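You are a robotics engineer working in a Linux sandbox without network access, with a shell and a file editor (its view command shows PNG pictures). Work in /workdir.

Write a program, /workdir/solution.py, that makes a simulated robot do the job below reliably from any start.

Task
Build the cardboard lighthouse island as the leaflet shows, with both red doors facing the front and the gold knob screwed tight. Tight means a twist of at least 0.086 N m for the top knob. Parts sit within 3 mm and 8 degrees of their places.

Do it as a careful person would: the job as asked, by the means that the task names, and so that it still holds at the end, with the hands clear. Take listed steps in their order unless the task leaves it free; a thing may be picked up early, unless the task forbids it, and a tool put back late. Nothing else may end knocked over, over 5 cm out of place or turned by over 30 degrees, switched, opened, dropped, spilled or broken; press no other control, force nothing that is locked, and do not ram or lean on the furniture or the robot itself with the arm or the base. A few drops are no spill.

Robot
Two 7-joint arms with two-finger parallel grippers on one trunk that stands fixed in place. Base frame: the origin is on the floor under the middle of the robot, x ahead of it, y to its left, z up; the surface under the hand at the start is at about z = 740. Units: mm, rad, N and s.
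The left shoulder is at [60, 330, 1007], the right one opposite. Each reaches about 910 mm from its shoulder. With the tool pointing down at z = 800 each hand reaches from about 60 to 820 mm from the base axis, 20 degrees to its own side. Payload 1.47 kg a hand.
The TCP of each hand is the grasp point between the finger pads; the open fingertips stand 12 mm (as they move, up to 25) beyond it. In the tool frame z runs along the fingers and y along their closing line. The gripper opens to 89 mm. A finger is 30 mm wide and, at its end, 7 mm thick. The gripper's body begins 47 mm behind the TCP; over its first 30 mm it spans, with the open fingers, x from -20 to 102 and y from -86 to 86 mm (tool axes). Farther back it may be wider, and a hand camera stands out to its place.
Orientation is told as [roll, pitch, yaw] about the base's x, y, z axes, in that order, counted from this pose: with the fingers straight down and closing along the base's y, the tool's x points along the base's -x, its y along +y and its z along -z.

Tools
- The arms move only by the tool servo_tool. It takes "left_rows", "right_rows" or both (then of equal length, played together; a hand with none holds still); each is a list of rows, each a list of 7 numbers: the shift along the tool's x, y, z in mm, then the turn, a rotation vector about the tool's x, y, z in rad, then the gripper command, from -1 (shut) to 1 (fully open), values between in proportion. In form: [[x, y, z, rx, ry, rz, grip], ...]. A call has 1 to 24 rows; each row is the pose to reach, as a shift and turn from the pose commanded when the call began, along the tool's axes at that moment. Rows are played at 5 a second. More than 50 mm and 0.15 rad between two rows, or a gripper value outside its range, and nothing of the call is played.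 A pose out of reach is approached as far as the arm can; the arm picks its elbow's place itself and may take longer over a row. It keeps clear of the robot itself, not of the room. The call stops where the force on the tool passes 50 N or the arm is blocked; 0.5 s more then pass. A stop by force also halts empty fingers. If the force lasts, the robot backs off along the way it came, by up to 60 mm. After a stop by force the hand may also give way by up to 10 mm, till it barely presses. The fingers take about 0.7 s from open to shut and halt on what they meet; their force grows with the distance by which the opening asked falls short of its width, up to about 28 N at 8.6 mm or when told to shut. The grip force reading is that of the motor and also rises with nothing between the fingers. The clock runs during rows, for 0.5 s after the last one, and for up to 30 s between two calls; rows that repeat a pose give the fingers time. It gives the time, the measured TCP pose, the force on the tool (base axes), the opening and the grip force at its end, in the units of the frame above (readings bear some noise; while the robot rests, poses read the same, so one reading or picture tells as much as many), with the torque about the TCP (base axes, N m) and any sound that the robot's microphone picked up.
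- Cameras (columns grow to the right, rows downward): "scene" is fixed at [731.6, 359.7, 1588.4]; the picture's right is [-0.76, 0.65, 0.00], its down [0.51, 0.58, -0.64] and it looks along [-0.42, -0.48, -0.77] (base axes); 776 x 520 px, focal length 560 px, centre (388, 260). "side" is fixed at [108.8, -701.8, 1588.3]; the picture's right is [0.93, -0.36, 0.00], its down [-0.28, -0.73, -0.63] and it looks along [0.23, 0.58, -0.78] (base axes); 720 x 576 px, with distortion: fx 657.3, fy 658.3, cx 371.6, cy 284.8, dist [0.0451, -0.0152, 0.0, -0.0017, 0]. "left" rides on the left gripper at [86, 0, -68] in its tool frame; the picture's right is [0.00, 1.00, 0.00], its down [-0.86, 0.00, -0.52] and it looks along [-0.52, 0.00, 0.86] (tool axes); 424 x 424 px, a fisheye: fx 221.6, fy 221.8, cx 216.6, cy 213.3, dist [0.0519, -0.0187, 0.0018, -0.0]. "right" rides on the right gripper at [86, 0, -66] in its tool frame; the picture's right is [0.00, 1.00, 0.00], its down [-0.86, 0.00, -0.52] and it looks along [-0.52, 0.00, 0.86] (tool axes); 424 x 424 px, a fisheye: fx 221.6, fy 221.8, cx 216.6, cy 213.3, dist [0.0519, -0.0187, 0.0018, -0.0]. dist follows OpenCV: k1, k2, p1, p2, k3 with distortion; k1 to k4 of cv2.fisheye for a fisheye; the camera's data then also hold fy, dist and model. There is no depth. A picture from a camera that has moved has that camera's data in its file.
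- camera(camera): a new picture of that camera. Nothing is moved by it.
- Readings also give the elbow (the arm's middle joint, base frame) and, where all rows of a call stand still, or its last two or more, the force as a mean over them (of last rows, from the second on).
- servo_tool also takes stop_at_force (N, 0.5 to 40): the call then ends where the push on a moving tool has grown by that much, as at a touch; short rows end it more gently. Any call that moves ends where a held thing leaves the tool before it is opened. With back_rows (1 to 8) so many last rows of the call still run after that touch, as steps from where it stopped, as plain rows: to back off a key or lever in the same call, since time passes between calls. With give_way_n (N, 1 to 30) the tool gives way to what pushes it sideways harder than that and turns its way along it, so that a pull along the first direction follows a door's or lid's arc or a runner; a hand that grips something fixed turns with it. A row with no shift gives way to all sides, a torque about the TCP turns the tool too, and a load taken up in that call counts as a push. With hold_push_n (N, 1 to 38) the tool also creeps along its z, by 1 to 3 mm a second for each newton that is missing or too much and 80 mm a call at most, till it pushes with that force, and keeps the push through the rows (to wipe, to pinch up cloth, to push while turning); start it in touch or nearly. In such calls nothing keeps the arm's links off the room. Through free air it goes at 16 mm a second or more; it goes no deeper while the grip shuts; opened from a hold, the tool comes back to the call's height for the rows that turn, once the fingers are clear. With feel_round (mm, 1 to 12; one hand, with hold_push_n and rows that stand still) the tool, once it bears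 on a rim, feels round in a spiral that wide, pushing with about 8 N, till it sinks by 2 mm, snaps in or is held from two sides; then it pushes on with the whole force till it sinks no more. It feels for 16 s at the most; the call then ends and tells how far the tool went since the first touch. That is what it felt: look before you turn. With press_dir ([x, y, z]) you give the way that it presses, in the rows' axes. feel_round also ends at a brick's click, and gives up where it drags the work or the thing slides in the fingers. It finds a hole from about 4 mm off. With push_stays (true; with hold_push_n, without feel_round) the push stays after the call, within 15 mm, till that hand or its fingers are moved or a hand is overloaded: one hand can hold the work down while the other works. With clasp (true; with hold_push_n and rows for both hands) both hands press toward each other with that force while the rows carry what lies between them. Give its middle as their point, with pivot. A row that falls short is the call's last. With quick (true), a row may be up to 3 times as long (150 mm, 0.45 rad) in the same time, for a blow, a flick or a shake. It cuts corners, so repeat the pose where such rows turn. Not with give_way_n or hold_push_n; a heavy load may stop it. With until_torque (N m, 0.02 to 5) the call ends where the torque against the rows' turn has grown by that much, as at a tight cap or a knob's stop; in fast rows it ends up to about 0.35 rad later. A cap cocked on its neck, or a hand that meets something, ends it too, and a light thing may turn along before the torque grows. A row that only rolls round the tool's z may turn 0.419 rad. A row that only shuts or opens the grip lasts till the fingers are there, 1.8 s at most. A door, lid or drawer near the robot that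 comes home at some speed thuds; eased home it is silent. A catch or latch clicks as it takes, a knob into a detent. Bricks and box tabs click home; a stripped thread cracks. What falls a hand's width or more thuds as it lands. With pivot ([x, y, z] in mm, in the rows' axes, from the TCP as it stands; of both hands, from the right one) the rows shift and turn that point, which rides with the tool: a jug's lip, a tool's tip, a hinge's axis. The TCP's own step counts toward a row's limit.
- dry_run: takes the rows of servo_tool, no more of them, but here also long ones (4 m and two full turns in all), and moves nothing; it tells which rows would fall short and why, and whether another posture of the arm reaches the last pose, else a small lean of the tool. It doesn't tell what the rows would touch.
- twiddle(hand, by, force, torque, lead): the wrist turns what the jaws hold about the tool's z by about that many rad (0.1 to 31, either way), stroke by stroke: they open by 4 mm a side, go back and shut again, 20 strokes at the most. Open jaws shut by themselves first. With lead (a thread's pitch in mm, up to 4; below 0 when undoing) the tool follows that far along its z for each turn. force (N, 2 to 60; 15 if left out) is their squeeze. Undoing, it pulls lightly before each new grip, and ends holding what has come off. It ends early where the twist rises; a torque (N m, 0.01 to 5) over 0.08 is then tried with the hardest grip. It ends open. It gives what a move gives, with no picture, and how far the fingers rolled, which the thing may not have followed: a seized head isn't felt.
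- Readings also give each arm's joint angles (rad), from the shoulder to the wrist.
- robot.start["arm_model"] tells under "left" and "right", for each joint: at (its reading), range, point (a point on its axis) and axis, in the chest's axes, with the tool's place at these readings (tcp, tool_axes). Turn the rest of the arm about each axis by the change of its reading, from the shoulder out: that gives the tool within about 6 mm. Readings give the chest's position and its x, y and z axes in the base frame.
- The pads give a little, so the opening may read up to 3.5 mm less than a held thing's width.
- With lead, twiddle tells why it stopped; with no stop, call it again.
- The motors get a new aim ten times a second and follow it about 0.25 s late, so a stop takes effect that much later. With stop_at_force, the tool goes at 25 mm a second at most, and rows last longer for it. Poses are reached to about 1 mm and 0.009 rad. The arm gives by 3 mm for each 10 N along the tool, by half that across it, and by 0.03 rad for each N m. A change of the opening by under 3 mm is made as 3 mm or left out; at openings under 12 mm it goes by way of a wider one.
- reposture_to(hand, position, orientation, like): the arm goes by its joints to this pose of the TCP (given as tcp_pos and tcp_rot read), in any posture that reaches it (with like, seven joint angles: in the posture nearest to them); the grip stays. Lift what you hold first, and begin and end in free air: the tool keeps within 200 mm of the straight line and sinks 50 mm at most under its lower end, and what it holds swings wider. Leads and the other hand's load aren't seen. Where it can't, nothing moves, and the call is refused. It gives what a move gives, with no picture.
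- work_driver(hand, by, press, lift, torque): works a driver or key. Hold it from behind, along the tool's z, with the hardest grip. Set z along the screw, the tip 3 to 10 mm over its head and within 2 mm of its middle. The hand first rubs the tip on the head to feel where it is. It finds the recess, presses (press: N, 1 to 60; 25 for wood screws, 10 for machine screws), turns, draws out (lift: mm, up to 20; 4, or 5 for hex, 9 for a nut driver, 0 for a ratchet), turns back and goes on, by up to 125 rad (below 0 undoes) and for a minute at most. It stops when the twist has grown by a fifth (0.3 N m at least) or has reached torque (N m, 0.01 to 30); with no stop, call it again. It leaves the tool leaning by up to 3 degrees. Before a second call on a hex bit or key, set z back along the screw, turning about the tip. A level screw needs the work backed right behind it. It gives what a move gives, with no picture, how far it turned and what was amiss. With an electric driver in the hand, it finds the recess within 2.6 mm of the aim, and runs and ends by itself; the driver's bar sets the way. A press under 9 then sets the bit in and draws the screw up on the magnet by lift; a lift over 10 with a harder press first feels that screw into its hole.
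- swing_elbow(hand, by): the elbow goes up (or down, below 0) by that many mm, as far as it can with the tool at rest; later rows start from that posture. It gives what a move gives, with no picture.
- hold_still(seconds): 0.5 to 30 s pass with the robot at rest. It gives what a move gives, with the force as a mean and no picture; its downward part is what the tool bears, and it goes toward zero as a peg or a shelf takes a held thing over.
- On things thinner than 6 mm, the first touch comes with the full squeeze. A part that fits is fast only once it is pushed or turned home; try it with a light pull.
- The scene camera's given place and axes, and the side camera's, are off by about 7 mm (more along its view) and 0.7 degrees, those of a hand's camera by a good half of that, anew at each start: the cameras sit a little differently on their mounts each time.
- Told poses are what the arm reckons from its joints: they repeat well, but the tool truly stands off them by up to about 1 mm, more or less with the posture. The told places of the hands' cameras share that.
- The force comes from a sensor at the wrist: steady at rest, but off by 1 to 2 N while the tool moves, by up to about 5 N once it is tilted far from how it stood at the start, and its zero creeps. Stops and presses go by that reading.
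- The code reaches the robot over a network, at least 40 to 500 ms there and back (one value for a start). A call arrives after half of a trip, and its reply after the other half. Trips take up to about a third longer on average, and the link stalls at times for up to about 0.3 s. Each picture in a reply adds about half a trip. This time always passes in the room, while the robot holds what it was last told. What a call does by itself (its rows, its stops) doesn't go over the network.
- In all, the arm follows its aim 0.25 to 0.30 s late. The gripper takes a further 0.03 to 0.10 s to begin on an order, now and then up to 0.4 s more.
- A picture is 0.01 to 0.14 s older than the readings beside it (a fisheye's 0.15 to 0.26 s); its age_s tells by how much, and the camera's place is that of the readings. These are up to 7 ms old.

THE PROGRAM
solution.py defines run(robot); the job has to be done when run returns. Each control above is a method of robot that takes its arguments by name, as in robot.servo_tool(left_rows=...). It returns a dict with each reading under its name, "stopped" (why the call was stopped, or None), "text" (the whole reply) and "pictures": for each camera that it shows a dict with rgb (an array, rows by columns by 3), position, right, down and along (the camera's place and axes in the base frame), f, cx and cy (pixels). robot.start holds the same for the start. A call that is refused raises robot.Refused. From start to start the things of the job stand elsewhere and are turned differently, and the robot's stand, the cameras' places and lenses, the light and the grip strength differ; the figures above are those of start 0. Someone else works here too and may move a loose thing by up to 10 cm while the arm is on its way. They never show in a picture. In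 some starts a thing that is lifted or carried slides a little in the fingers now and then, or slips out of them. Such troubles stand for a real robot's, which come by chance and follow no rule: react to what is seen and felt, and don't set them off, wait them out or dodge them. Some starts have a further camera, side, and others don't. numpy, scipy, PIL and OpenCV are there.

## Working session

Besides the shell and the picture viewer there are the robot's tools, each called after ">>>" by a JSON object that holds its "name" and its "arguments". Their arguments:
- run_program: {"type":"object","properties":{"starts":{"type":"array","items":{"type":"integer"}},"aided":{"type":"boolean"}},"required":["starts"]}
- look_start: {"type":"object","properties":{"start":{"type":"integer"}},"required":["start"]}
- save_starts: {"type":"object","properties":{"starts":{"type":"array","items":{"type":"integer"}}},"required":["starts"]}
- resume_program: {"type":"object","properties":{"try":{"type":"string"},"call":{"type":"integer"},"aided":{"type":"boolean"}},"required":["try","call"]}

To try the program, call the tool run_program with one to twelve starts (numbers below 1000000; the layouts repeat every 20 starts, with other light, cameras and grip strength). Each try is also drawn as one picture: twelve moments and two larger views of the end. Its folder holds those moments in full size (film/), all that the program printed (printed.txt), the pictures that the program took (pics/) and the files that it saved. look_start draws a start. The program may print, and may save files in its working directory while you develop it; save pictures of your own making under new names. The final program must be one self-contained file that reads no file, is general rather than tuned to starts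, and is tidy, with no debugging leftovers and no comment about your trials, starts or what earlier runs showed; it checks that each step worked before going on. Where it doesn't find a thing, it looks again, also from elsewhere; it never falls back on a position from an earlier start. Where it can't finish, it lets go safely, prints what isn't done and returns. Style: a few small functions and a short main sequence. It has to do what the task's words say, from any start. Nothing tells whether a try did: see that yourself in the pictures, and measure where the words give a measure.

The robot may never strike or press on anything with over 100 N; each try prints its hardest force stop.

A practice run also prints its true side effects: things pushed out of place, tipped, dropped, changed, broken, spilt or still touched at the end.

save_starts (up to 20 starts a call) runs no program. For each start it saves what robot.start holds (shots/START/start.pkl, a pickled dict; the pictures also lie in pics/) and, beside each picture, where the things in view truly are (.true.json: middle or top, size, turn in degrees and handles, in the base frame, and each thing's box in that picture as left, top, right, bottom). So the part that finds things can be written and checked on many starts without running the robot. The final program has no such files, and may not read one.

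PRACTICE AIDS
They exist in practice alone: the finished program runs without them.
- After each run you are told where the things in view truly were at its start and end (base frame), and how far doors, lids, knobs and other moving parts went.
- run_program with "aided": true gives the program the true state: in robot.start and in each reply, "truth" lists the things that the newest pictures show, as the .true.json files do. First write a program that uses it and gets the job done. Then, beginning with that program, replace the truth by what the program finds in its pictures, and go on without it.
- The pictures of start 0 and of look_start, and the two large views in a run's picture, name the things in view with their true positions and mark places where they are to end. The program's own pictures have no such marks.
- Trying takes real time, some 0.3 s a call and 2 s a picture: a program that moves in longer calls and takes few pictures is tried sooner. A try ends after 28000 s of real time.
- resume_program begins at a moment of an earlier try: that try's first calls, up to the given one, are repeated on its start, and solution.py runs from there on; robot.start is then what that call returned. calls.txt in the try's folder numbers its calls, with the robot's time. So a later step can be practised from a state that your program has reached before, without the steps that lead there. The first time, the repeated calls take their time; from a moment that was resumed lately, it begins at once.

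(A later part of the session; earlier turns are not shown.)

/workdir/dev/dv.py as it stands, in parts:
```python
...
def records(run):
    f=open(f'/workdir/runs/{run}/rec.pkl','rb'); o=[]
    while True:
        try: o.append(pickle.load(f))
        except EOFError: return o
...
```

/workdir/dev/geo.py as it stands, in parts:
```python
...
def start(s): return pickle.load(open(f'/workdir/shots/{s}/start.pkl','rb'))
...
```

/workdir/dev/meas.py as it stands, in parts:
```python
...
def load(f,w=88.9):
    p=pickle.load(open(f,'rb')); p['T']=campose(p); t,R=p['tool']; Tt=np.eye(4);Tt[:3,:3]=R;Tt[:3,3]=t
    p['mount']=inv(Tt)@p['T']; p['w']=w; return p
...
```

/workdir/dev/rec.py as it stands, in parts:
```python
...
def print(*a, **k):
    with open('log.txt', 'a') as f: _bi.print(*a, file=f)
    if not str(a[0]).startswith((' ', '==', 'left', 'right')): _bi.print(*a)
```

>>> {"name": "run_program", "arguments": {"starts": [113,120,122,124,127,129,136,138]}}

```text
start 113: the program ran to its end; ended at 1134 s after 445 calls; force stops 0; side effects: none; picture: runs/037_start113/film.png
truly, at the start (base frame, mm): tower foot middle [408.0, 98.0, 759.0], turned 76.0 degrees; large white drum middle [490.0, 185.0, 757.0], turned -90.0 degrees; large red drum middle [278.0, -295.0, 757.0], turned -77.0 degrees; middle white drum middle [490.0, -295.0, 757.0], turned -90.0 degrees; middle red drum middle [363.0, 239.0, 757.0], turned 98.0 degrees; small white drum middle [405.0, 185.0, 757.0], turned -90.0 degrees; small red drum middle [405.0, -359.0, 757.0], turned 47.0 degrees; gallery disc middle [297.0, 150.0, 755.0], turned -4.0 degrees; lantern drum middle [292.0, -439.0, 759.0], turned -179.0 degrees; tower roof middle [513.0, 74.0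, 757.0], turned 75.0 degrees; cottage middle [429.0, -277.0, 761.0], turned -67.0 degrees; cottage roof middle [385.0, -474.0, 755.0], turned 50.0 degrees; chimney pot middle [532.0, 236.0, 757.0], turned -117.0 degrees; chimney pot middle [298.0, -197.0, 757.0], turned -42.0 degrees; fir tree middle [604.0, -221.0, 765.0], turned -138.0 degrees; fir tree middle [478.0, -421.0, 777.0], turned 177.0 degrees
truly, at the end (base frame, mm): tower foot middle [499.0, -42.0, 791.0], turned -90.0 degrees; large white drum middle [499.0, -41.0, 809.0], turned -152.0 degrees; large red drum middle [498.0, -41.0, 825.0], turned -12.0 degrees; middle white drum middle [499.0, -42.0, 841.0], turned -21.0 degrees; middle red drum middle [498.0, -42.0, 857.0], turned 19.0 degrees; small white drum middle [499.0, -42.0, 873.0], turned -135.0 degrees; small red drum middle [499.0, -41.0, 889.0], turned 71.0 degrees; gallery disc middle [499.0, -42.0, 903.0], turned -9.0 degrees; lantern drum middle [499.0, -41.0, 919.0], turned -128.0 degrees; tower roof middle [499.0, -42.0, 937.0], turned 74.0 degrees; cottage middle [519.0, -140.0, 793.0], turned -91.0 degrees; cottage roof middle [519.0, -140.0, 813.0], turned -91.0 degrees; chimney pot middle [532.0, 236.0, 757.0], turned -117.0 degrees; chimney pot middle [298.0, -197.0, 757.0], turned -42.0 degrees; fir tree middle [502.0, -88.0, 799.0], turned 37.0 degrees; fir tree middle [478.0, -421.0, 777.0], turned 177.0 degrees
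Trouble with the fir tree: the fir tree slipped out.
Trouble with the fir tree: the right hand didn't arrive (out of reach).
Trouble with the fir tree: the right hand didn't arrive (out of reach).
Trouble with the fir tree: the right hand didn't arrive (out of reach).
Trouble with the fir tree: the right hand didn't arrive (out of reach).
Trouble with the fir tree: the right hand didn't arrive (out of reach).
Trouble with the fir tree: the right hand didn't arrive (out of reach).
Trouble with the fir tree: the right hand didn't arrive (out of reach).
Trouble with the fir tree: the right hand didn't arrive (out of reach).
Trouble with the fir tree: the right hand didn't arrive (out of reach).
Trouble with the fir tree: the right hand didn't arrive (out of reach).
Trouble with the fir tree: the right hand didn't arrive (out of reach).
Trouble with the fir tree: the right hand didn't arrive (out of reach).
Trouble with the fir tree: the right hand didn't arrive (out of reach).
Trouble with the fir tree: the right hand didn't arrive (out of reach).
Trouble with the fir tree: the right hand didn't arrive (out of reach).
eep_load=attempt % 2 == 1 and not isinstance(trouble, Misheld))
    ~~~~~~~~~~~^^^^^^^^^^^^^^^^^^^^^^^^^^^^^^^^^^^^^^^^^^^^^^^^^^^^^^^^^^^^^^^^^^^^^^^^
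  File "solution.py", line 1804, in clear_hands
    table.park(hand)
    ~~~~~~~~~~^^^^^^
  File "solution.py", line 1275, in park
    self.reach(hand, hand.rest)
    ~~~~~~~~~~^^^^^^^^^^^^^^^^^
  File "solution.py", line 1921, in _dropping
    return _reach(self, hand, goal)
  File "solution.py", line 1268, in reach
    hand.move(*self.way(hand, self.aloft(hand, hand.pose)))
    ~~~~~~~~~^^^^^^^^^^^^^^^^^^^^^^^^^^^^^^^^^^^^^^^^^^^^^^
  File "solution.py", line 918, in move
    self.arrive(waypoints[-1])
    ~~~~~~~~~~~^^^^^^^^^^^^^^^
  File "solution.py", line 914, in arrive
    raise Trouble(f"the {self.name} hand didn't arrive ({self.reply['stopped'] or 'out of reach'})")
<run_path>.Trouble: the right hand didn't arrive (out of reach)

Stopping: the right hand didn't arrive (out of reach). Not done: fir tree, fir tree, chimney pot, chimney pot

start 120: the program ran to its end; ended at 1653 s after 600 calls; force stops 0; side effects: none; picture: runs/037_start120/film.png
truly, at the start (base frame, mm): tower foot middle [355.0, 90.0, 759.0], turned -20.0 degrees; large white drum middle [440.0, 185.0, 757.0], turned -90.0 degrees; large red drum middle [270.0, -295.0, 757.0], turned -90.0 degrees; middle white drum middle [419.0, -294.0, 757.0], turned 101.0 degrees; middle red drum middle [251.0, 89.0, 757.0], turned -180.0 degrees; small white drum middle [352.0, 223.0, 757.0], turned -13.0 degrees; small red drum middle [379.0, -376.0, 757.0], turned 125.0 degrees; gallery disc middle [270.0, 185.0, 755.0], turned -90.0 degrees; lantern drum middle [267.0, -434.0, 759.0], turned -111.0 degrees; tower roof middle [440.0, 85.0, 757.0], turned -90.0 degrees; cottage middle [341.0, -289.0, 761.0], turned -92.0 degrees; cottage roof middle [443.0, -432.0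, 757.0], turned -75.0 degrees; chimney pot middle [497.0, 188.0, 757.0], turned -171.0 degrees; chimney pot middle [237.0, -217.0, 757.0], turned -67.0 degrees; fir tree middle [525.0, -300.0, 783.0], turned -90.0 degrees; fir tree middle [609.0, -406.0, 777.0], turned 12.0 degrees
truly, at the end (base frame, mm): tower foot middle [446.0, -44.0, 791.0], turned -90.0 degrees; large white drum middle [446.0, -43.0, 809.0], turned -118.0 degrees; large red drum middle [446.0, -44.0, 825.0], turned -19.0 degrees; middle white drum middle [445.0, -43.0, 841.0], turned 172.0 degrees; middle red drum middle [446.0, -43.0, 857.0], turned 137.0 degrees; small white drum middle [446.0, -44.0, 873.0], turned -43.0 degrees; small red drum middle [446.0, -43.0, 889.0], turned 69.0 degrees; gallery disc middle [446.0, -43.0, 903.0], turned -107.0 degrees; lantern drum middle [446.0, -43.0, 919.0], turned -59.0 degrees; tower roof middle [446.0, -43.0, 937.0], turned -109.0 degrees; cottage middle [468.0, -141.0, 793.0], turned -90.0 degrees; cottage roof middle [468.0, -142.0, 813.0], turned -90.0 degrees; chimney pot middle [468.0, -157.0, 829.0], turned 154.0 degrees; chimney pot middle [468.0, -126.0, 829.0], turned -176.0 degrees; fir tree middle [390.0, -87.0, 797.0], turned -43.0 degrees; fir tree middle [410.0, -141.0, 797.0], turned 33.0 degrees
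Trouble with the sail: the sail slipped out.
Trouble with the sail: the sail had to be drawn into the open.
Trouble with the chimney pot: the chimney pot slipped out.
The lighthouse island is built.

start 122: the program ran to its end; ended at 2122 s after 825 calls; force stops 0; side effects: none; picture: runs/037_start122/film.png
truly, at the start (base frame, mm): tower foot middle [455.0, 190.0, 759.0], turned -20.0 degrees; large white drum middle [519.0, 332.0, 757.0], turned -45.0 degrees; large red drum middle [332.0, -38.0, 757.0], turned 107.0 degrees; middle white drum middle [552.0, -218.0, 757.0], turned -161.0 degrees; middle red drum middle [352.0, 165.0, 757.0], turned 19.0 degrees; small white drum middle [436.0, 311.0, 757.0], turned -58.0 degrees; small red drum middle [424.0, -300.0, 757.0], turned -15.0 degrees; gallery disc middle [370.0, 285.0, 755.0], turned -90.0 degrees; lantern drum middle [314.0, -258.0, 759.0], turned -131.0 degrees; tower roof middle [540.0, 185.0, 757.0], turned -90.0 degrees; cottage middle [454.0, -226.0, 761.0], turned -154.0 degrees; cottage roof middle [524.0, -330.0, 757.0], turned 46.0 degrees; chimney pot middle [645.0, 276.0, 757.0], turned 147.0 degrees; chimney pot middle [403.0, -77.0, 757.0], turned 75.0 degrees; fir tree middle [625.0, -200.0, 783.0], turned -90.0 degrees; fir tree middle [370.0, -284.0, 777.0], turned -23.0 degrees
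truly, at the end (base frame, mm): tower foot middle [548.0, 60.0, 791.0], turned -90.0 degrees; large white drum middle [548.0, 59.0, 809.0], turned -79.0 degrees; large red drum middle [548.0, 59.0, 825.0], turned 85.0 degrees; middle white drum middle [548.0, 59.0, 841.0], turned -96.0 degrees; middle red drum middle [548.0, 59.0, 857.0], turned -7.0 degrees; small white drum middle [548.0, 59.0, 873.0], turned -79.0 degrees; small red drum middle [548.0, 60.0, 889.0], turned -40.0 degrees; gallery disc middle [548.0, 60.0, 903.0], turned -106.0 degrees; lantern drum middle [548.0, 60.0, 919.0], turned -100.0 degrees; tower roof middle [548.0, 60.0, 937.0], turned -99.0 degrees; cottage middle [570.0, -38.0, 793.0], turned -90.0 degrees; cottage roof middle [570.0, -38.0, 813.0], turned 90.0 degrees; chimney pot middle [570.0, -54.0, 829.0], turned 115.0 degrees; chimney pot middle [570.0, -24.0, 829.0], turned 41.0 degrees; fir tree middle [492.0, 15.0, 797.0], turned 161.0 degrees; fir tree middle [512.0, -38.0, 797.0], turned 167.0 degrees
Trouble with the cottage: the cottage cannot be set as it is held.
Trouble with the cottage roof: the cottage roof slipped out.
Trouble with the cottage roof: the cottage roof had to be drawn into the open.
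Trouble with the cottage roof: the cottage roof had to be drawn into the open.
Trouble with the cottage roof: the cottage roof had to be drawn into the open.
Trouble with the cottage roof: the cottage roof had to be drawn into the open.
Trouble with the fir tree: the fir tree lies wrongly in the fingers.
Trouble with the fir tree: the fir tree is no longer where it was.
Trouble with the fir tree: the fir tree is not at its place.
Trouble with the fir tree: the fir tree is nowhere to be seen.
The lighthouse island is built.

start 124: the program ran to its end; ended at 1511 s after 601 calls; force stops 0; side effects: none; picture: runs/037_start124/film.png
truly, at the start (base frame, mm): tower foot middle [467.0, 208.0, 759.0], turned 162.0 degrees; large white drum middle [512.0, 314.0, 757.0], turned 74.0 degrees; large red drum middle [353.0, -166.0, 757.0], turned -58.0 degrees; middle white drum middle [373.0, -68.0, 757.0], turned -85.0 degrees; middle red drum middle [378.0, 154.0, 757.0], turned 119.0 degrees; small white drum middle [662.0, 265.0, 757.0], turned -7.0 degrees; small red drum middle [325.0, -375.0, 753.0], turned 34.0 degrees; gallery disc middle [388.0, 311.0, 755.0], turned -17.0 degrees; lantern drum middle [436.0, -298.0, 759.0], turned 84.0 degrees; tower roof middle [540.0, 185.0, 757.0], turned -90.0 degrees; cottage middle [455.0, -227.0, 761.0], turned 2.0 degrees; cottage roof middle [565.0, -261.0, 757.0], turned 178.0 degrees; chimney pot middle [593.0, 324.0, 757.0], turned -6.0 degrees; chimney pot middle [640.0, -78.0, 757.0], turned 121.0 degrees; fir tree middle [699.0, -246.0, 777.0], turned -168.0 degrees; fir tree middle [717.0, -341.0, 777.0], turned -7.0 degrees
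truly, at the end (base frame, mm): tower foot middle [545.0, 59.0, 791.0], turned -90.0 degrees; large white drum middle [545.0, 59.0, 809.0], turned 48.0 degrees; large red drum middle [546.0, 58.0, 825.0], turned -12.0 degrees; middle white drum middle [545.0, 58.0, 841.0], turned 151.0 degrees; middle red drum middle [546.0, 58.0, 857.0], turned 56.0 degrees; small white drum middle [546.0, 58.0, 873.0], turned -27.0 degrees; small red drum middle [546.0, 58.0, 889.0], turned 150.0 degrees; gallery disc middle [546.0, 58.0, 903.0], turned -46.0 degrees; lantern drum middle [545.0, 59.0, 919.0], turned 128.0 degrees; tower roof middle [546.0, 58.0, 937.0], turned -97.0 degrees; cottage middle [568.0, -39.0, 793.0], turned -89.0 degrees; cottage roof middle [568.0, -39.0, 813.0], turned 91.0 degrees; chimney pot middle [568.0, -54.0, 829.0], turned -73.0 degrees; chimney pot middle [568.0, -25.0, 829.0], turned -146.0 degrees; fir tree middle [490.0, 14.0, 797.0], turned 79.0 degrees; fir tree middle [510.0, -39.0, 797.0], turned 14.0 degrees
Trouble with the buoy: the buoy slipped out.
Trouble with the sail: the sail slipped out.
Trouble with the sail: the sail is no longer where it was.
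The lighthouse island is built.

start 127: the program ran to its end; ended at 1965 s after 686 calls; force stops 0; side effects: none; picture: runs/037_start127/film.png
truly, at the start (base frame, mm): tower foot middle [465.0, 118.0, 759.0], turned -171.0 degrees; large white drum middle [523.0, 210.0, 757.0], turned -64.0 degrees; large red drum middle [345.0, -254.0, 757.0], turned -7.0 degrees; middle white drum middle [548.0, -234.0, 757.0], turned 83.0 degrees; middle red drum middle [385.0, 79.0, 757.0], turned 16.0 degrees; small white drum middle [544.0, 129.0, 757.0], turned 126.0 degrees; small red drum middle [418.0, -361.0, 757.0], turned 176.0 degrees; gallery disc middle [370.0, 235.0, 755.0], turned -90.0 degrees; lantern drum middle [494.0, -377.0, 759.0], turned -28.0 degrees; tower roof middle [621.0, 275.0, 757.0], turned 111.0 degrees; cottage middle [438.0, -219.0, 761.0], turned 20.0 degrees; cottage roof middle [696.0, -350.0, 757.0], turned -47.0 degrees; chimney pot middle [382.0, 287.0, 757.0], turned -92.0 degrees; chimney pot middle [640.0, -207.0, 757.0], turned 32.0 degrees; fir tree middle [539.0, -297.0, 777.0], turned 112.0 degrees; fir tree middle [625.0, -305.0, 783.0], turned -90.0 degrees
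truly, at the end (base frame, mm): tower foot middle [548.0, 10.0, 791.0], turned -90.0 degrees; large white drum middle [548.0, 10.0, 809.0], turned -150.0 degrees; large red drum middle [548.0, 10.0, 825.0], turned 117.0 degrees; middle white drum middle [548.0, 11.0, 841.0], turned 67.0 degrees; middle red drum middle [548.0, 11.0, 857.0], turned -57.0 degrees; small white drum middle [548.0, 11.0, 873.0], turned 116.0 degrees; small red drum middle [548.0, 11.0, 889.0], turned 164.0 degrees; gallery disc middle [548.0, 11.0, 903.0], turned -58.0 degrees; lantern drum middle [548.0, 11.0, 919.0], turned 0.0 degrees; tower roof middle [548.0, 11.0, 937.0], turned 95.0 degrees; cottage middle [571.0, -87.0, 793.0], turned -90.0 degrees; cottage roof middle [571.0, -87.0, 813.0], turned -89.0 degrees; chimney pot middle [571.0, -102.0, 829.0], turned -122.0 degrees; chimney pot middle [571.0, -72.0, 829.0], turned -91.0 degrees; fir tree middle [492.0, -34.0, 797.0], turned 0.0 degrees; fir tree middle [513.0, -88.0, 797.0], turned 94.0 degrees
Trouble with the large white drum: the large white drum is no longer where it was.
Trouble with the large red drum: the large red drum slipped out.
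Trouble with the sail: the sail slipped out.
Trouble with the sail: the sail is no longer where it was.
Trouble with the sail: the sail had to be drawn into the open.
Trouble with the fir tree: the fir tree slipped out.
Trouble with the fir tree: the fir tree is not at its place.
The lighthouse island is built.

start 129: the program ran to its end; ended at 1671 s after 620 calls; force stops 0; side effects: none; picture: runs/037_start129/film.png
truly, at the start (base frame, mm): tower foot middle [397.0, 97.0, 759.0], turned -98.0 degrees; large white drum middle [499.0, 103.0, 757.0], turned -176.0 degrees; large red drum middle [295.0, -330.0, 757.0], turned -179.0 degrees; middle white drum middle [490.0, -345.0, 757.0], turned -90.0 degrees; middle red drum middle [320.0, 35.0, 757.0], turned -90.0 degrees; small white drum middle [562.0, 181.0, 757.0], turned 121.0 degrees; small red drum middle [377.0, -478.0, 757.0], turned 106.0 degrees; gallery disc middle [442.0, 179.0, 755.0], turned -111.0 degrees; lantern drum middle [280.0, -513.0, 759.0], turned -85.0 degrees; tower roof middle [362.0, 178.0, 757.0], turned 89.0 degrees; cottage middle [391.0, -325.0, 761.0], turned 140.0 degrees; cottage roof middle [430.0, -409.0, 757.0], turned 169.0 degrees; chimney pot middle [330.0, -14.0, 757.0], turned 74.0 degrees; chimney pot middle [346.0, -261.0, 757.0], turned -14.0 degrees; fir tree middle [575.0, -350.0, 783.0], turned -90.0 degrees; fir tree middle [307.0, -454.0, 777.0], turned -174.0 degrees
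truly, at the end (base frame, mm): tower foot middle [499.0, -90.0, 791.0], turned -93.0 degrees; large white drum middle [499.0, -89.0, 809.0], turned 173.0 degrees; large red drum middle [499.0, -89.0, 825.0], turned -127.0 degrees; middle white drum middle [499.0, -89.0, 841.0], turned -23.0 degrees; middle red drum middle [499.0, -89.0, 857.0], turned -139.0 degrees; small white drum middle [499.0, -90.0, 873.0], turned 91.0 degrees; small red drum middle [499.0, -89.0, 889.0], turned -148.0 degrees; gallery disc middle [499.0, -89.0, 903.0], turned -143.0 degrees; lantern drum middle [499.0, -89.0, 919.0], turned 12.0 degrees; tower roof middle [499.0, -89.0, 937.0], turned 72.0 degrees; cottage middle [518.0, -188.0, 793.0], turned -91.0 degrees; cottage roof middle [518.0, -187.0, 813.0], turned 88.0 degrees; chimney pot middle [518.0, -203.0, 829.0], turned 105.0 degrees; chimney pot middle [518.0, -173.0, 829.0], turned 88.0 degrees; fir tree middle [441.0, -132.0, 797.0], turned -139.0 degrees; fir tree middle [460.0, -186.0, 797.0], turned -76.0 degrees
Trouble with the tower foot: the tower foot is no longer where it was.
Trouble with the sail: the sail slipped out.
Trouble with the fir tree: the fir tree slipped out.
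The lighthouse island is built.

start 136: the program ran to its end; ended at 1311 s after 556 calls; force stops 0; side effects: none; picture: runs/037_start136/film.png
truly, at the start (base frame, mm): tower foot middle [505.0, 140.0, 759.0], turned -20.0 degrees; large white drum middle [701.0, 287.0, 757.0], turned 3.0 degrees; large red drum middle [382.0, -94.0, 757.0], turned 15.0 degrees; middle white drum middle [566.0, -226.0, 757.0], turned 176.0 degrees; middle red drum middle [410.0, 171.0, 757.0], turned -4.0 degrees; small white drum middle [497.0, 218.0, 757.0], turned 161.0 degrees; small red drum middle [426.0, -365.0, 757.0], turned 41.0 degrees; gallery disc middle [420.0, 235.0, 755.0], turned -90.0 degrees; lantern drum middle [557.0, -428.0, 755.0], turned 28.0 degrees; tower roof middle [398.0, 93.0, 757.0], turned -133.0 degrees; cottage middle [482.0, -221.0, 761.0], turned 0.0 degrees; cottage roof middle [748.0, -320.0, 757.0], turned 171.0 degrees; chimney pot middle [644.0, 221.0, 757.0], turned -132.0 degrees; chimney pot middle [411.0, -169.0, 757.0], turned -31.0 degrees; fir tree middle [638.0, -219.0, 777.0], turned 103.0 degrees; fir tree middle [732.0, -377.0, 777.0], turned 80.0 degrees
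truly, at the end (base frame, mm): tower foot middle [600.0, 7.0, 791.0], turned -89.0 degrees; large white drum middle [600.0, 6.0, 809.0], turned -33.0 degrees; large red drum middle [600.0, 7.0, 825.0], turned 45.0 degrees; middle white drum middle [600.0, 7.0, 841.0], turned -177.0 degrees; middle red drum middle [600.0, 7.0, 857.0], turned 47.0 degrees; small white drum middle [600.0, 7.0, 873.0], turned -178.0 degrees; small red drum middle [599.0, 7.0, 889.0], turned -46.0 degrees; gallery disc middle [599.0, 7.0, 903.0], turned -106.0 degrees; lantern drum middle [599.0, 7.0, 919.0], turned -46.0 degrees; tower roof middle [600.0, 7.0, 937.0], turned -135.0 degrees; cottage middle [622.0, -91.0, 793.0], turned -90.0 degrees; cottage roof middle [622.0, -91.0, 813.0], turned -90.0 degrees; chimney pot middle [622.0, -106.0, 829.0], turned -162.0 degrees; chimney pot middle [622.0, -76.0, 829.0], turned 2.0 degrees; fir tree middle [544.0, -37.0, 797.0], turned 31.0 degrees; fir tree middle [563.0, -91.0, 797.0], turned 103.0 degrees
Trouble with the sail: the sail slipped out.
Trouble with the fir tree: the fir tree slipped out.
The lighthouse island is built.

start 138: the program ran to its end; ended at 1421 s after 593 calls; force stops 0; side effects: none; picture: runs/037_start138/film.png
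truly, at the start (base frame, mm): tower foot middle [505.0, 90.0, 759.0], turned -20.0 degrees; large white drum middle [611.0, 211.0, 757.0], turned -55.0 degrees; large red drum middle [376.0, -268.0, 757.0], turned -153.0 degrees; middle white drum middle [590.0, -295.0, 757.0], turned -90.0 degrees; middle red drum middle [420.0, 85.0, 757.0], turned -90.0 degrees; small white drum middle [505.0, 185.0, 757.0], turned -90.0 degrees; small red drum middle [679.0, -477.0, 753.0], turned -167.0 degrees; gallery disc middle [398.0, 182.0, 755.0], turned -164.0 degrees; lantern drum middle [452.0, -462.0, 759.0], turned -166.0 degrees; tower roof middle [606.0, 69.0, 757.0], turned 42.0 degrees; cottage middle [489.0, -318.0, 761.0], turned -53.0 degrees; cottage roof middle [576.0, -414.0, 757.0], turned 62.0 degrees; chimney pot middle [670.0, 148.0, 757.0], turned 123.0 degrees; chimney pot middle [445.0, -187.0, 757.0], turned -117.0 degrees; fir tree middle [675.0, -300.0, 783.0], turned -90.0 degrees; fir tree middle [751.0, -469.0, 768.0], turned 95.0 degrees
truly, at the end (base frame, mm): tower foot middle [596.0, -41.0, 791.0], turned -90.0 degrees; large white drum middle [596.0, -40.0, 809.0], turned -74.0 degrees; large red drum middle [596.0, -40.0, 825.0], turned -87.0 degrees; middle white drum middle [596.0, -40.0, 841.0], turned -15.0 degrees; middle red drum middle [596.0, -41.0, 857.0], turned -154.0 degrees; small white drum middle [596.0, -40.0, 873.0], turned -99.0 degrees; small red drum middle [596.0, -40.0, 889.0], turned -23.0 degrees; gallery disc middle [596.0, -40.0, 903.0], turned -105.0 degrees; lantern drum middle [596.0, -40.0, 919.0], turned -113.0 degrees; tower roof middle [596.0, -40.0, 937.0], turned -43.0 degrees; cottage middle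 [619.0, -138.0, 793.0], turned -90.0 degrees; cottage roof middle [619.0, -139.0, 813.0], turned -90.0 degrees; chimney pot middle [618.0, -153.0, 829.0], turned 90.0 degrees; chimney pot middle [618.0, -124.0, 829.0], turned 115.0 degrees; fir tree middle [540.0, -84.0, 797.0], turned -143.0 degrees; fir tree middle [560.0, -138.0, 797.0], turned 117.0 degrees
Trouble with the tower foot: the tower foot is no longer where it was.
Trouble with the gold knob: the gold knob slipped out.
Trouble with the cottage: the cottage slipped out.
Trouble with the cottage roof: the cottage roof slipped out.
The lighthouse island is built.
```

```bash
cd /workdir/dev; sed -n '/== fir tree/,$p' ../runs/037_start113/log.txt | grep -v "again" | cut -c1-220 | head -20; python3 - <<'E'
from dv import *
R=[r for r in records('037_start113') if not isinstance(r[2],str)]
for i in range(410,436):
    k,kw,rep=R[i]
    if k!='camera': print(i,k[:6],{a:(len(b) if isinstance(b,list) else b) for a,b in kw.items() if 'rows' in a or 'stop' in a},rep.get('right_tcp_pos'),rep.get('right_tcp_rot'),rep.get('right_joint angles'),rep['stopped'], np.round(kw['right_rows'][-1],2) if 'right_rows' in kw else '')
    else: print(i,'cam',kw)
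print(R[432][2]['text'][:900])
E
```

```text
== fir tree 417 1071
   plan hand_over right cost 8.9 match 0.63 lean 52 wound 224 [-1.  0. 26.] [ 601.9 -219.9  763.9] tilt 114
      grip 6 6.0 22.4 [0.5, -0.1, -0.2]
   DROP fir tree [ 442.65 -114.01  979.96] board [ 466.94 -103.02  748.87] None
Trouble with the fir tree: the fir tree slipped out.
Trouble with the fir tree: the right hand didn't arrive (out of reach).
Trouble with the fir tree: the right hand didn't arrive (out of reach).
Trouble with the fir tree: the right hand didn't arrive (out of reach).
Trouble with the fir tree: the right hand didn't arrive (out of reach).
Trouble with the fir tree: the right hand didn't arrive (out of reach).
Trouble with the fir tree: the right hand didn't arrive (out of reach).
Trouble with the fir tree: the right hand didn't arrive (out of reach).
Trouble with the fir tree: the right hand didn't arrive (out of reach).
Trouble with the fir tree: the right hand didn't arrive (out of reach).
Trouble with the fir tree: the right hand didn't arrive (out of reach).
Trouble with the fir tree: the right hand didn't arrive (out of reach).
Trouble with the fir tree: the right hand didn't arrive (out of reach).
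Trouble with the fir tree: the right hand didn't arrive (out of reach).
Trouble with the fir tree: the right hand didn't arrive (out of reach).
Trouble with the fir tree: the right hand didn't arrive (out of reach).
410 servo_ {'right_rows': 22} [517.3, -132.8, 880.8] [-0.007, -0.141, 1.557] [0.066, 0.168, 0.305, 2.128, 0.11, 0.799, 1.878] None [ 360.17 -126.08  -57.99    0.09    0.11    2.47   -0.16]
411 cam {'camera': 'right'}
412 servo_ {'right_rows': 3} [519.6, -133.3, 868.2] [-0.005, -0.139, 1.557] [0.068, 0.194, 0.302, 2.133, 0.101, 0.77, 1.876] None [ 2.78 -1.6  12.44  0.    0.   -0.   -0.16]
413 servo_ {'right_rows': 19, 'stop_at_force': 3.0} [518.6, -134.3, 831.5] [-0.012, -0.145, 1.558] [0.077, 0.258, 0.293, 2.175, 0.094, 0.658, 1.869] stopped in row 19 (right hand): the force on the tool changed by as much as was asked; the commanded pose now lies on the row's line, as far along as the tool got [ 5.67  0.8  36.66  0.   -0.   -0.   -0.16]
414 servo_ {'right_rows': 6} [518.9, -134.2, 831.3] [-0.012, -0.145, 1.558] [0.077, 0.26, 0.293, 2.173, 0.094, 0.658, 1.871] None [ 0.   -0.    0.    0.   -0.   -0.   -0.16]
415 servo_ {'right_rows': 2} [518.8, -134.3, 831.4] [-0.012, -0.145, 1.558] [0.077, 0.258, 0.293, 2.173, 0.094, 0.658, 1.869] None [-0.    0.   -0.    0.   -0.   -0.    0.17]
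416 servo_ {'right_rows': 4} [518.5, -134.1, 879.9] [-0.012, -0.145, 1.558] [0.072, 0.166, 0.295, 2.135, 0.117, 0.787, 1.866] None [ -7.22  -0.59 -49.47  -0.    -0.    -0.     0.17]
417 cam {'camera': 'right'}
418 servo_ {'right_rows': 9} [518.5, -134.6, 1073.1] [-0.012, -0.145, 1.558] [0.063, 0.01, 0.281, 1.745, 0.133, 1.326, 1.901] None [ -27.97   -2.3  -191.5    -0.     -0.     -0.      1.  ]
419 repost {} [601.8, -219.6, 1060.8] [0.003, 0.0, -2.175] [0.223, 0.262, -0.026, 1.443, 0.003, 1.435, -0.77] None 
420 servo_ {'right_rows': 9} [600.9, -219.0, 865.3] [-0.007, 0.0, -2.166] [0.211, 0.384, -0.01, 1.841, 0.01, 0.922, -0.78] None [ -0.08  -0.43 195.34   0.     0.    -0.     1.  ]
421 cam {'camera': 'right'}
422 servo_ {'right_rows': 15} [601.6, -219.8, 864.9] [-0.003, 0.002, 2.539] [0.403, 0.389, -0.227, 1.847, 0.108, 0.915, 0.73] None [-0.02  0.79  0.65 -0.01  0.01  1.58  1.  ]
423 cam {'camera': 'right'}
424 servo_ {'right_rows': 10} [599.8, -251.5, 812.8] [-0.7, 0.626, 2.302] [0.087, 0.51, 0.086, 2.517, 0.08, -0.789, 0.663] None [16.74 27.04 52.23  0.6   0.67  0.   -0.64]
425 servo_ {'right_rows': 4, 'stop_at_force': 5} [604.9, -240.9, 793.9] [-0.7, 0.616, 2.304] [0.11, 0.585, 0.091, 2.47, 0.103, -0.812, 0.661] None [-15.3   -0.14  16.81   0.    -0.     0.    -0.64]
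426 servo_ {'right_rows': 2} [604.7, -240.6, 792.8] [-0.7, 0.616, 2.304] [0.11, 0.588, 0.091, 2.47, 0.103, -0.813, 0.661] None [-0.    0.   -0.    0.    0.    0.   -0.97]
427 servo_ {'right_rows': 5} [600.4, -252.4, 813.8] [-0.7, 0.616, 2.304] [0.073, 0.503, 0.093, 2.517, 0.066, -0.775, 0.67] None [ 16.32  -0.   -17.6    0.    -0.    -0.    -0.97]
428 servo_ {'right_rows': 11} [442.7, -113.9, 980.0] [-0.731, -0.278, 2.383] [1.492, 0.723, -1.726, 2.314, -1.576, -1.414, 3.061] None [ -93.51 -180.3  -261.56    0.02   -0.91    0.66   -0.76]
429 servo_ {'right_rows': 2} [442.7, -114.1, 979.8] [-0.731, -0.28, 2.383] [1.491, 0.721, -1.723, 2.316, -1.576, -1.414, 3.06] None [ 0.    0.    0.   -0.   -0.   -0.   -0.97]
430 servo_ {'right_rows': 6} [442.2, -113.3, 982.2] [-0.733, -0.279, 2.391] [1.51, 0.642, -1.714, 2.307, -1.621, -1.347, 3.063] None [-26.64 -61.86 -68.98  -0.    -0.    -0.    -0.97]
431 servo_ {'right_rows': 6} [441.9, -113.5, 984.3] [-0.735, -0.272, 2.391] [1.52, 0.644, -1.726, 2.307, -1.623, -1.347, 3.063] None [-25.88 -60.45 -67.15  -0.    -0.    -0.    -0.97]
432 servo_ {'right_rows': 6} [441.5, -113.6, 987.4] [-0.735, -0.273, 2.402] [1.51, 0.674, -1.735, 2.3, -1.614, -1.386, 3.063] None [-24.67 -59.3  -65.6   -0.    -0.     0.    -0.97]
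433 servo_ {'right_rows': 6} [441.0, -113.2, 989.7] [-0.74, -0.267, 2.407] [1.524, 0.649, -1.74, 2.3, -1.628, -1.365, 3.06] None [-23.92 -57.29 -63.38  -0.    -0.     0.    -0.97]
434 servo_ {'right_rows': 6} [440.2, -113.6, 992.6] [-0.738, -0.267, 2.407] [1.515, 0.709, -1.759, 2.297, -1.604, -1.424, 3.067] None [-22.77 -56.14 -61.49  -0.    -0.    -0.    -0.97]
435 servo_ {'right_rows': 6} [439.7, -113.6, 994.7] [-0.738, -0.267, 2.414] [1.503, 0.735, -1.763, 2.288, -1.595, -1.457, 3.065] None [-22.01 -54.15 -59.54  -0.    -0.    -0.    -0.97]
time_s: 1120.3
left_tcp_pos: [280.2, 430.1, 1090.0]
left_tcp_rot: [0.0, 0.002, -2.714]
left_ft_force: [-0.3, 0.0, 0.7]
left_torque: [0.01, -0.04, 0.01]
left_grip_width: 36.0
left_gripper_force: 0.0
left_joint angles: [-0.415, -0.805, -0.007, 2.342, -0.005, 1.6, 0.007]
left_elbow: [-99.9, 259.9, 1248.1]
right_tcp_pos: [441.5, -113.6, 987.4]
right_tcp_rot: [-0.735, -0.273, 2.402]
right_ft_force: [0.3, -0.1, 0.1]
right_torque: [-0.01, 0.04, 0.03]
right_grip_width: 0.0
right_gripper_force: 18.8
right_joint angles: [1.51, 0.674, -1.735, 2.3, -1.614, -1.386, 3.063]
right_elbow: [122.2, -156.7, 1241.2]
right hand out of reach, approached as far as the arm can: row 1 (row 1: joint 7 at its end (1 is at the shoulder); short by 28.0 mm and 0.0 rad)
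right joints allow a turn about the tool's z of: [0.0, -6.283]
chest position: [0.3, -0.0, 1006.9]
chest axes: [[1.0, 0.0, 0.0], [0.0, 1.0, 0.0], [0.0,
```

```bash
cd /workdir/dev; cat rec.py x.py; python3 -c "
import pickle; s=pickle.load(open('/workdir/shots/113/start.pkl','rb')); print(s['arm_model']['left']['range'],s['arm_model']['right']['range'])"; cat ../runs/037_start113/states.txt | tail -2;  sed -n '/== cottage [0-9]/,/== chimney/p' ../runs/037_start122/log.txt | grep -v "again\|board" | cut -c1-170
```

```text
# ---- dev recorder
import pickle as _pk, time as _tm, traceback as _tb
np.set_printoptions(precision=2, suppress=True, linewidth=170)
class _Rec:
    def __init__(s, r):
        s._r = r; s.start = r.start; s.Refused = r.Refused; s.n = 0; s.f = open('rec.pkl', 'wb'); _pk.dump(('start', {}, r.start), s.f)
    def __getattr__(s, k):
        def call(**kw):
            try: rep = getattr(s._r, k)(**kw)
            except s.Refused as e:
                _pk.dump((k, kw, 'REFUSED ' + str(e)), s.f); s.f.flush(); raise
            s.n += 1; _pk.dump((k, kw, rep), s.f); s.f.flush(); return rep
        return call
_run = run
def run(robot):
    _run(_Rec(robot))
import types as _ty, sys as _sy
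_m = _ty.ModuleType('sol'); _m.__dict__.update(globals()); _sy.modules['sol'] = _m
Step.__new__.__defaults__ = (0, 0)
for _c in (Table, Hand, Thing, Part, Shape, Solid, Plan, View, Step): _c.__module__ = 'sol'
def load_state(robot, path):
    n, table, more = _pk.load(open('/workdir/runs/' + path, 'rb')); robot.n = n
    for h in table.hands: h.robot = robot
    for t in table.loose + [m for m in more if isinstance(m, Thing)]: t.part = PARTS[t.name]
    table.steps = leaflet_steps()[-len(table.steps):]; table.done = leaflet_steps()[:-len(table.steps)]
    return (table, *more)
def save_state(table, tag, *more):
    robot = table.hands[0].robot
    for h in table.hands: h.robot = None
    open('states.txt', 'a').write(f'{tag} {robot.n}\n')
    _pk.dump((robot.n, table, more), open(f'state_{tag}.pkl', 'wb'))
    for h in table.hands: h.robot = robot
import builtins as _bi
def print(*a, **k):
    with open('log.txt', 'a') as f: _bi.print(*a, file=f)
    if not str(a[0]).startswith((' ', '==', 'left', 'right')): _bi.print(*a)
def run(robot):
    p = list(robot.start['pictures'].values())[0]['position']
    best = None
    for run_ in RUNS:
        t, = load_state(robot, run_)
        d = min(norm((h.pose @ h.told_mount)[:3, 3] - p) for h in t.hands)
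        if best is None or d < best[0]: best = d, run_
    print('resuming', best)
    t, = load_state(robot, best[1])
    finish(t)
RUNS = ['029_start98/state_6.pkl', '029_start97/state_6.pkl']
[[-3.05433, 3.05433], [-2.02458, 2.05949], [-3.05433, 3.05433], [-0.05236, 3.15905], [-3.05433, 3.05433], [-1.65806, 3.10669], [-3.05433, 3.05433]] [[-3.05433, 3.05433], [-2.02458, 2.05949], [-3.05433, 3.05433], [-0.05236, 3.15905], [-3.05433, 3.05433], [-1.65806, 3.10669], [-3.05433, 3.05433]]
5 399
4 417
== cottage 335 899
      red 0.63 0.51 -0.12
   plan None right cost 1.5 match 0.56 lean 15 wound 258 [ 3. -0. 29.] [ 455.2 -227.2  760.8] tilt 0
      grip 48 47.3 8.1 [-0.2, -0.4, -0.2]
      held 0.47/0.53 [ 0.3  0.6  2.2 -0.6 -6.2 -0.7] 47.3
Trouble with the cottage: the cottage cannot be set as it is held.
      seated 0.00 [ 0.31 -0.03  4.42] [-0.02 -0.07 -0.45]
      red 0.57 0.48 -0.08
   plan None right cost 0.2 match 0.63 lean 0 wound 270 [ 0. -0. 29.] [ 464.5 -229.6  762.3] tilt 0
      grip 34 33.7 8.8 [-0.7, 0.1, 0.1]
      held 0.71/0.71 [ 0.2  0.4  0.2 -0.1 -0.8 -0.2] 33.7
      push left 0.1 lowest -1.0 meets 51.6 [0.27 0.47] [-3.1, -1.8, 4.8]
      seated 0.65 [ 0.26 -0.01  1.3 ] [0.24 0.33 0.07]
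      seated 0.30 [-0.08  0.43  1.1 ] [ 0.02 -0.56  0.29]
      red 0.6 0.51 -0.19
      door 0.3
== sail 380 1012
   plan None right cost -0.1 match 0.57 lean 3 wound 93 [ 0.  0. 79.] [ 625.5 -319.9  794.9] tilt 3
   SLIDE sail (0, 2, -10) 0
      grip 6 6.0 20.7 [-0.2, -0.1, -0.1]
      HEAVY 0.4
      weight -0.1
      held 0.47/0.47 [-0.1 -0.  -0.1  0.3  0.3 -0. ] 6.0
      push left 15.9 lowest -1.0 meets 15.6 [0.73 0.07] [-0.2, 0.5, 2.8]
      held 0.51/0.51 [ 0.2  0.   0.2  0.4  0.4 -0. ] 6.0
      stuck at 15.6 > 15.6 meets 15.6 [0.4  1.08]
      push left 15.4 lowest -1.0 meets 15.6 [0.13 0.24] [-0.8, -0.2, 4.2]
      held 0.51/0.51 [ 0.2 -0.   0.2  0.2  0.4 -0. ] 6.0
      stuck at 15.7 > 15.6 meets 15.6 [0.69 0.54]
      push left 15.7 lowest -1.0 meets 15.6 [ 0.69 -0.12] [-0.5, -0.6, 5.0]
      held 0.53/0.53 [0.2 0.  0.2 0.  0.4 0. ] 6.0
      stuck at 15.5 > 15.6 meets 15.6 [2.35 0.46]
      push left 15.3 lowest -1.0 meets 15.6 [0.73 0.4 ] [-0.3, -0.4, 5.1]
      held 0.49/0.49 [ 0.   0.   0.  -0.1  0.3 -0. ] 6.0
      stuck at 15.7 > 15.6 meets 15.6 [1.67 1.99]
      push left 15.8 lowest -1.0 meets 15.6 [0.48 0.34] [-1.2, -0.7, 7.5]
      held 0.50/0.50 [ 0.2 -0.   0.2  0.   0.5 -0. ] 6.0
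      stuck at 15.5 > 15.6 meets 15.6 [0.06 1.81]
      push left 15.8 lowest -1.0 meets 15.6 [0.35 0.7 ] [-1.1, -0.9, 6.4]
      held 0.52/0.52 [ 0.1  0.   0.1  0.   0.5 -0. ] 6.0
      stuck at 15.8 > 15.6 meets 15.6 [-0.88  0.71]
      push left 15.3 lowest -1.0 meets 15.6 [0.52 0.39] [-0.8, -1.2, 6.8]
      held 0.47/0.47 [0.5 0.  0.4 0.  0.5 0. ] 6.0
      stuck at 15.1 > 15.6 meets 15.6 [ 1.22 -0.1 ]
      push left 15.6 lowest -1.0 meets 15.6 [1.48 0.22] [-0.7, -0.8, 6.8]
      held 0.54/0.54 [ 0.1 -0.   0.1 -0.1  0.4 -0. ] 6.0
      stuck at 15.6 > 15.6 meets 15.6 [4.28 0.73]
      push left 15.7 lowest -1.0 meets 15.6 [1.23 0.39] [-0.4, -0.3, 5.3]
      held 0.54/0.54 [ 0.1  0.   0.1  0.   0.3 -0. ] 6.0
      stuck at 15.6 > 15.6 meets 15.6 [3.67 2.74]
      push left 15.6 lowest -1.0 meets 15.6 [1.43 0.59] [-1.2, -0.9, 7.2]
      held 0.54/0.54 [-0.1 -0.  -0.1  0.   0.3 -0. ] 6.0
      stuck at 15.6 > 15.6 meets 15.6 [1.28 3.1 ]
      push left 15.6 lowest -1.0 meets 15.6 [1.38 0.37] [-0.9, -1.0, 6.9]
      held 0.62/0.62 [ 0.2  0.1  0.1 -0.2  0.3 -0. ] 6.0
      stuck at 15.3 > 15.6 meets 15.6 [0.91 2.48]
      push left 15.3 lowest -1.0 meets 15.6 [0.51 1.55] [-1.0, 0.0, 6.9]
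      held 0.62/0.62 [ 0.2 -0.1  0.2  0.   0.5 -0. ] 6.0
      stuck at 15.5 > 15.6 meets 15.6 [-1.76  1.75]
      push left 15.6 lowest -1.0 meets 15.6 [0.49 0.71] [-1.3, -0.6, 7.5]
      held 0.53/0.53 [ 0.3  0.   0.3  0.   0.6 -0. ] 6.0
      stuck at 15.3 > 15.6 meets 15.6 [-0.65  0.04]
      push left -0.4 lowest -1.0 meets 15.6 [0.05 0.54] [-0.5, 0.2, 1.0]
      seated 0.12 [0.1  0.19 1.93] [-0.57 -0.31 -0.29]
      seated 0.60 [-0.93  0.9   0.26] [3.06 1.07 1.16]
== cottage roof 457 1147
   plan None right cost 1.5 match 0.51 lean 0 wound 134 [ 0. -0. 27.] [ 524.5 -330.8  755.8] tilt 0
      grip 42 41.7 8.1 [-0.4, 0.1, -0.4]
Trouble with the cottage roof: the cottage roof slipped out.
      new cottage roof 0.58 [ 519.89 -107.32  780.21] 160
      new fir tree 0.40 [ 625.85 -200.51  785.73] 0
      new chimney pot 0.48 [405.1  -77.41 756.76] 0
      seated 0.00 [ 1.98 -2.91 -4.38] [1.84 0.91 0.44]
   drag right [ 519.72 -107.41  813.12] [ 13.52 -32.65   0.  ] [0. 0. 0.]
Trouble with the cottage roof: the cottage roof had to be drawn into the open.
      new cottage roof 0.55 [ 525.56 -117.73  777.76] 180
      seated 0.00 [0.93 0.61 0.51] [ 1.16  1.97 -0.63]
   drag right [ 525.18 -117.13  809.16] [ 13.52 -32.65   0.  ] [0. 0. 0.]
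Trouble with the cottage roof: the cottage roof had to be drawn into the open.
      new cottage roof 0.69 [ 528.07 -148.86  768.95] 153
      seated 0.00 [-2.93  0.58 -0.36] [-0.35  2.05  0.58]
   drag right [ 528.01 -148.49  801.98] [-13.52 -32.65   0.  ] [0. 0. 0.]
Trouble with the cottage roof: the cottage roof had to be drawn into the open.
      new cottage roof 0.60 [ 517.97 -155.11  761.05] 150
      seated 0.00 [-1.37  0.32 -6.58] [ 0.29 -4.1   0.32]
   drag right [ 518.07 -154.98  794.73] [-24.99 -24.99   0.  ] [0. 0. 0.]
Trouble with the cottage roof: the cottage roof had to be drawn into the open.
      new cottage roof 0.58 [ 518.   -156.21  757.76] 180
      seated 0.00 [-1.72 -1.2  -4.  ] [-1.19 -1.8   1.01]
   plan hand_over right cost 4.1 match 0.69 lean 60 wound 125 [-2.  0. 17.] [ 518.5 -156.1  757.8] tilt 180
      grip 54 53.2 9.1 [0.0, -1.1, -1.0]
      held 0.72/0.72 [-0.2 -0.1 -0.2  0.1 -0.2  0.2] 53.2
      offered 0.64 [-0.8  -1.27 -1.1 ] [60, 66] 288 229
      grip 42 41.7 9.3 [1.8, -0.3, 1.1]
      held 0.39/0.48 [ 1.3  0.3  2.8 -0.5 -0.3 -0.2] 41.7
      push left 1.2 lowest -1.0 meets 27.6 [ 0.08 -0.03] [0.0, 0.3, 3.8]
      seated 0.58 [0.29 0.2  0.37] [ 0.68 -0.28 -0.52]
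== fir tree 602 1557
   plan None right cost 1.1 match 0.44 lean 15 wound 279 [ 7.  0. 46.] [ 625.7 -201.2  785.5] tilt 0
      grip 32 31.6 7.7 [0.3, 0.2, 0.2]
      weight 0.0
      held 0.33/0.34 [-1.4  0.4  0.4  0.4  0.6 -0.1] 31.6
      push left -0.4 lowest -1.0 meets 11.6 [ 0.56 -0.37] [-0.6, 0.2, 2.6]
      seated 0.24 [ 0.34  0.04 -0.51] [ 0.65  0.34 -0.17]
== fir tree 625 1617
   plan None right cost 0.9 match 0.53 lean 1 wound 184 [ 0.  0. 48.] [ 370.7 -284.6  779.5] tilt 1
   SLIDE fir tree (0, 1, -16) 0
      grip 32 31.6 6.9 [-0.3, 0.1, 0.3]
      weight 0.0
      held 0.27/0.27 [-0.3 -0.1 -0.3  0.3  0.2 -0. ] 31.6
      push left 12.8 lowest -1.0 meets 11.6 [0.5  0.27] [-1.2, -0.4, 4.3]
      held 0.22/0.22 [ 0.2  1.   0.2  0.3  0.4 -0. ] 31.6
Trouble with the fir tree: the fir tree lies wrongly in the fingers.
      seated 0.00 [-0.1   0.05 -0.05] [ 0.7  -1.36  0.04]
      new fir tree 0.51 [ 397.94 -342.87  763.8 ] 114
Trouble with the fir tree: the fir tree is no longer where it was.
      seated 0.02 [0.1  0.1  0.79] [0.68 0.13 0.05]
   plan hand_over right cost 0.3 match 0.41 lean 8 wound 259 [ 2.  0. 14.] [ 397.9 -342.9  763.8] tilt 114
      grip 6 6.0 21.0 [-0.4, 0.2, 0.1]
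      held 0.61/0.61 [-0.4  0.3 -0.2  0.1 -0.8 -0.2] 6.0
      offered 0.58 [-0.95 -0.18 -0.87] [60, 54] 137 162
      grip 32 31.6 7.8 [2.8, -0.4, 0.2]
      held 0.54/0.54 [ 0.1  0.3  0.1 -0.2 -0.8  0. ] 31.3
      push left -0.1 lowest -1.0 meets 11.6 [-0.18  0.06] [0.5, 0.6, 3.4]
      seated 0.07 [0.06 0.38 1.73] [ 1.52 -1.11  0.15]
      seated 0.00 [0.34 0.16 0.18] [-0.39 -0.34  0.35]
      seated 0.09 [ 0.18  0.51 -0.1 ] [ 0.09 -0.13 -0.05]
      seated 0.20 [-0.31 -0.28 -1.26] [-0.07  0.74  0.14]
Trouble with the fir tree: the fir tree is not at its place.
      seated 0.00 [ 0.52  0.45 -0.62] [-0.45 -0.64 -0.34]
Trouble with the fir tree: the fir tree is nowhere to be seen.
      seated 0.30 [ 0.07  0.54 -1.23] [ 0.03 -0.67  0.  ]
== chimney pot 790 2030
```

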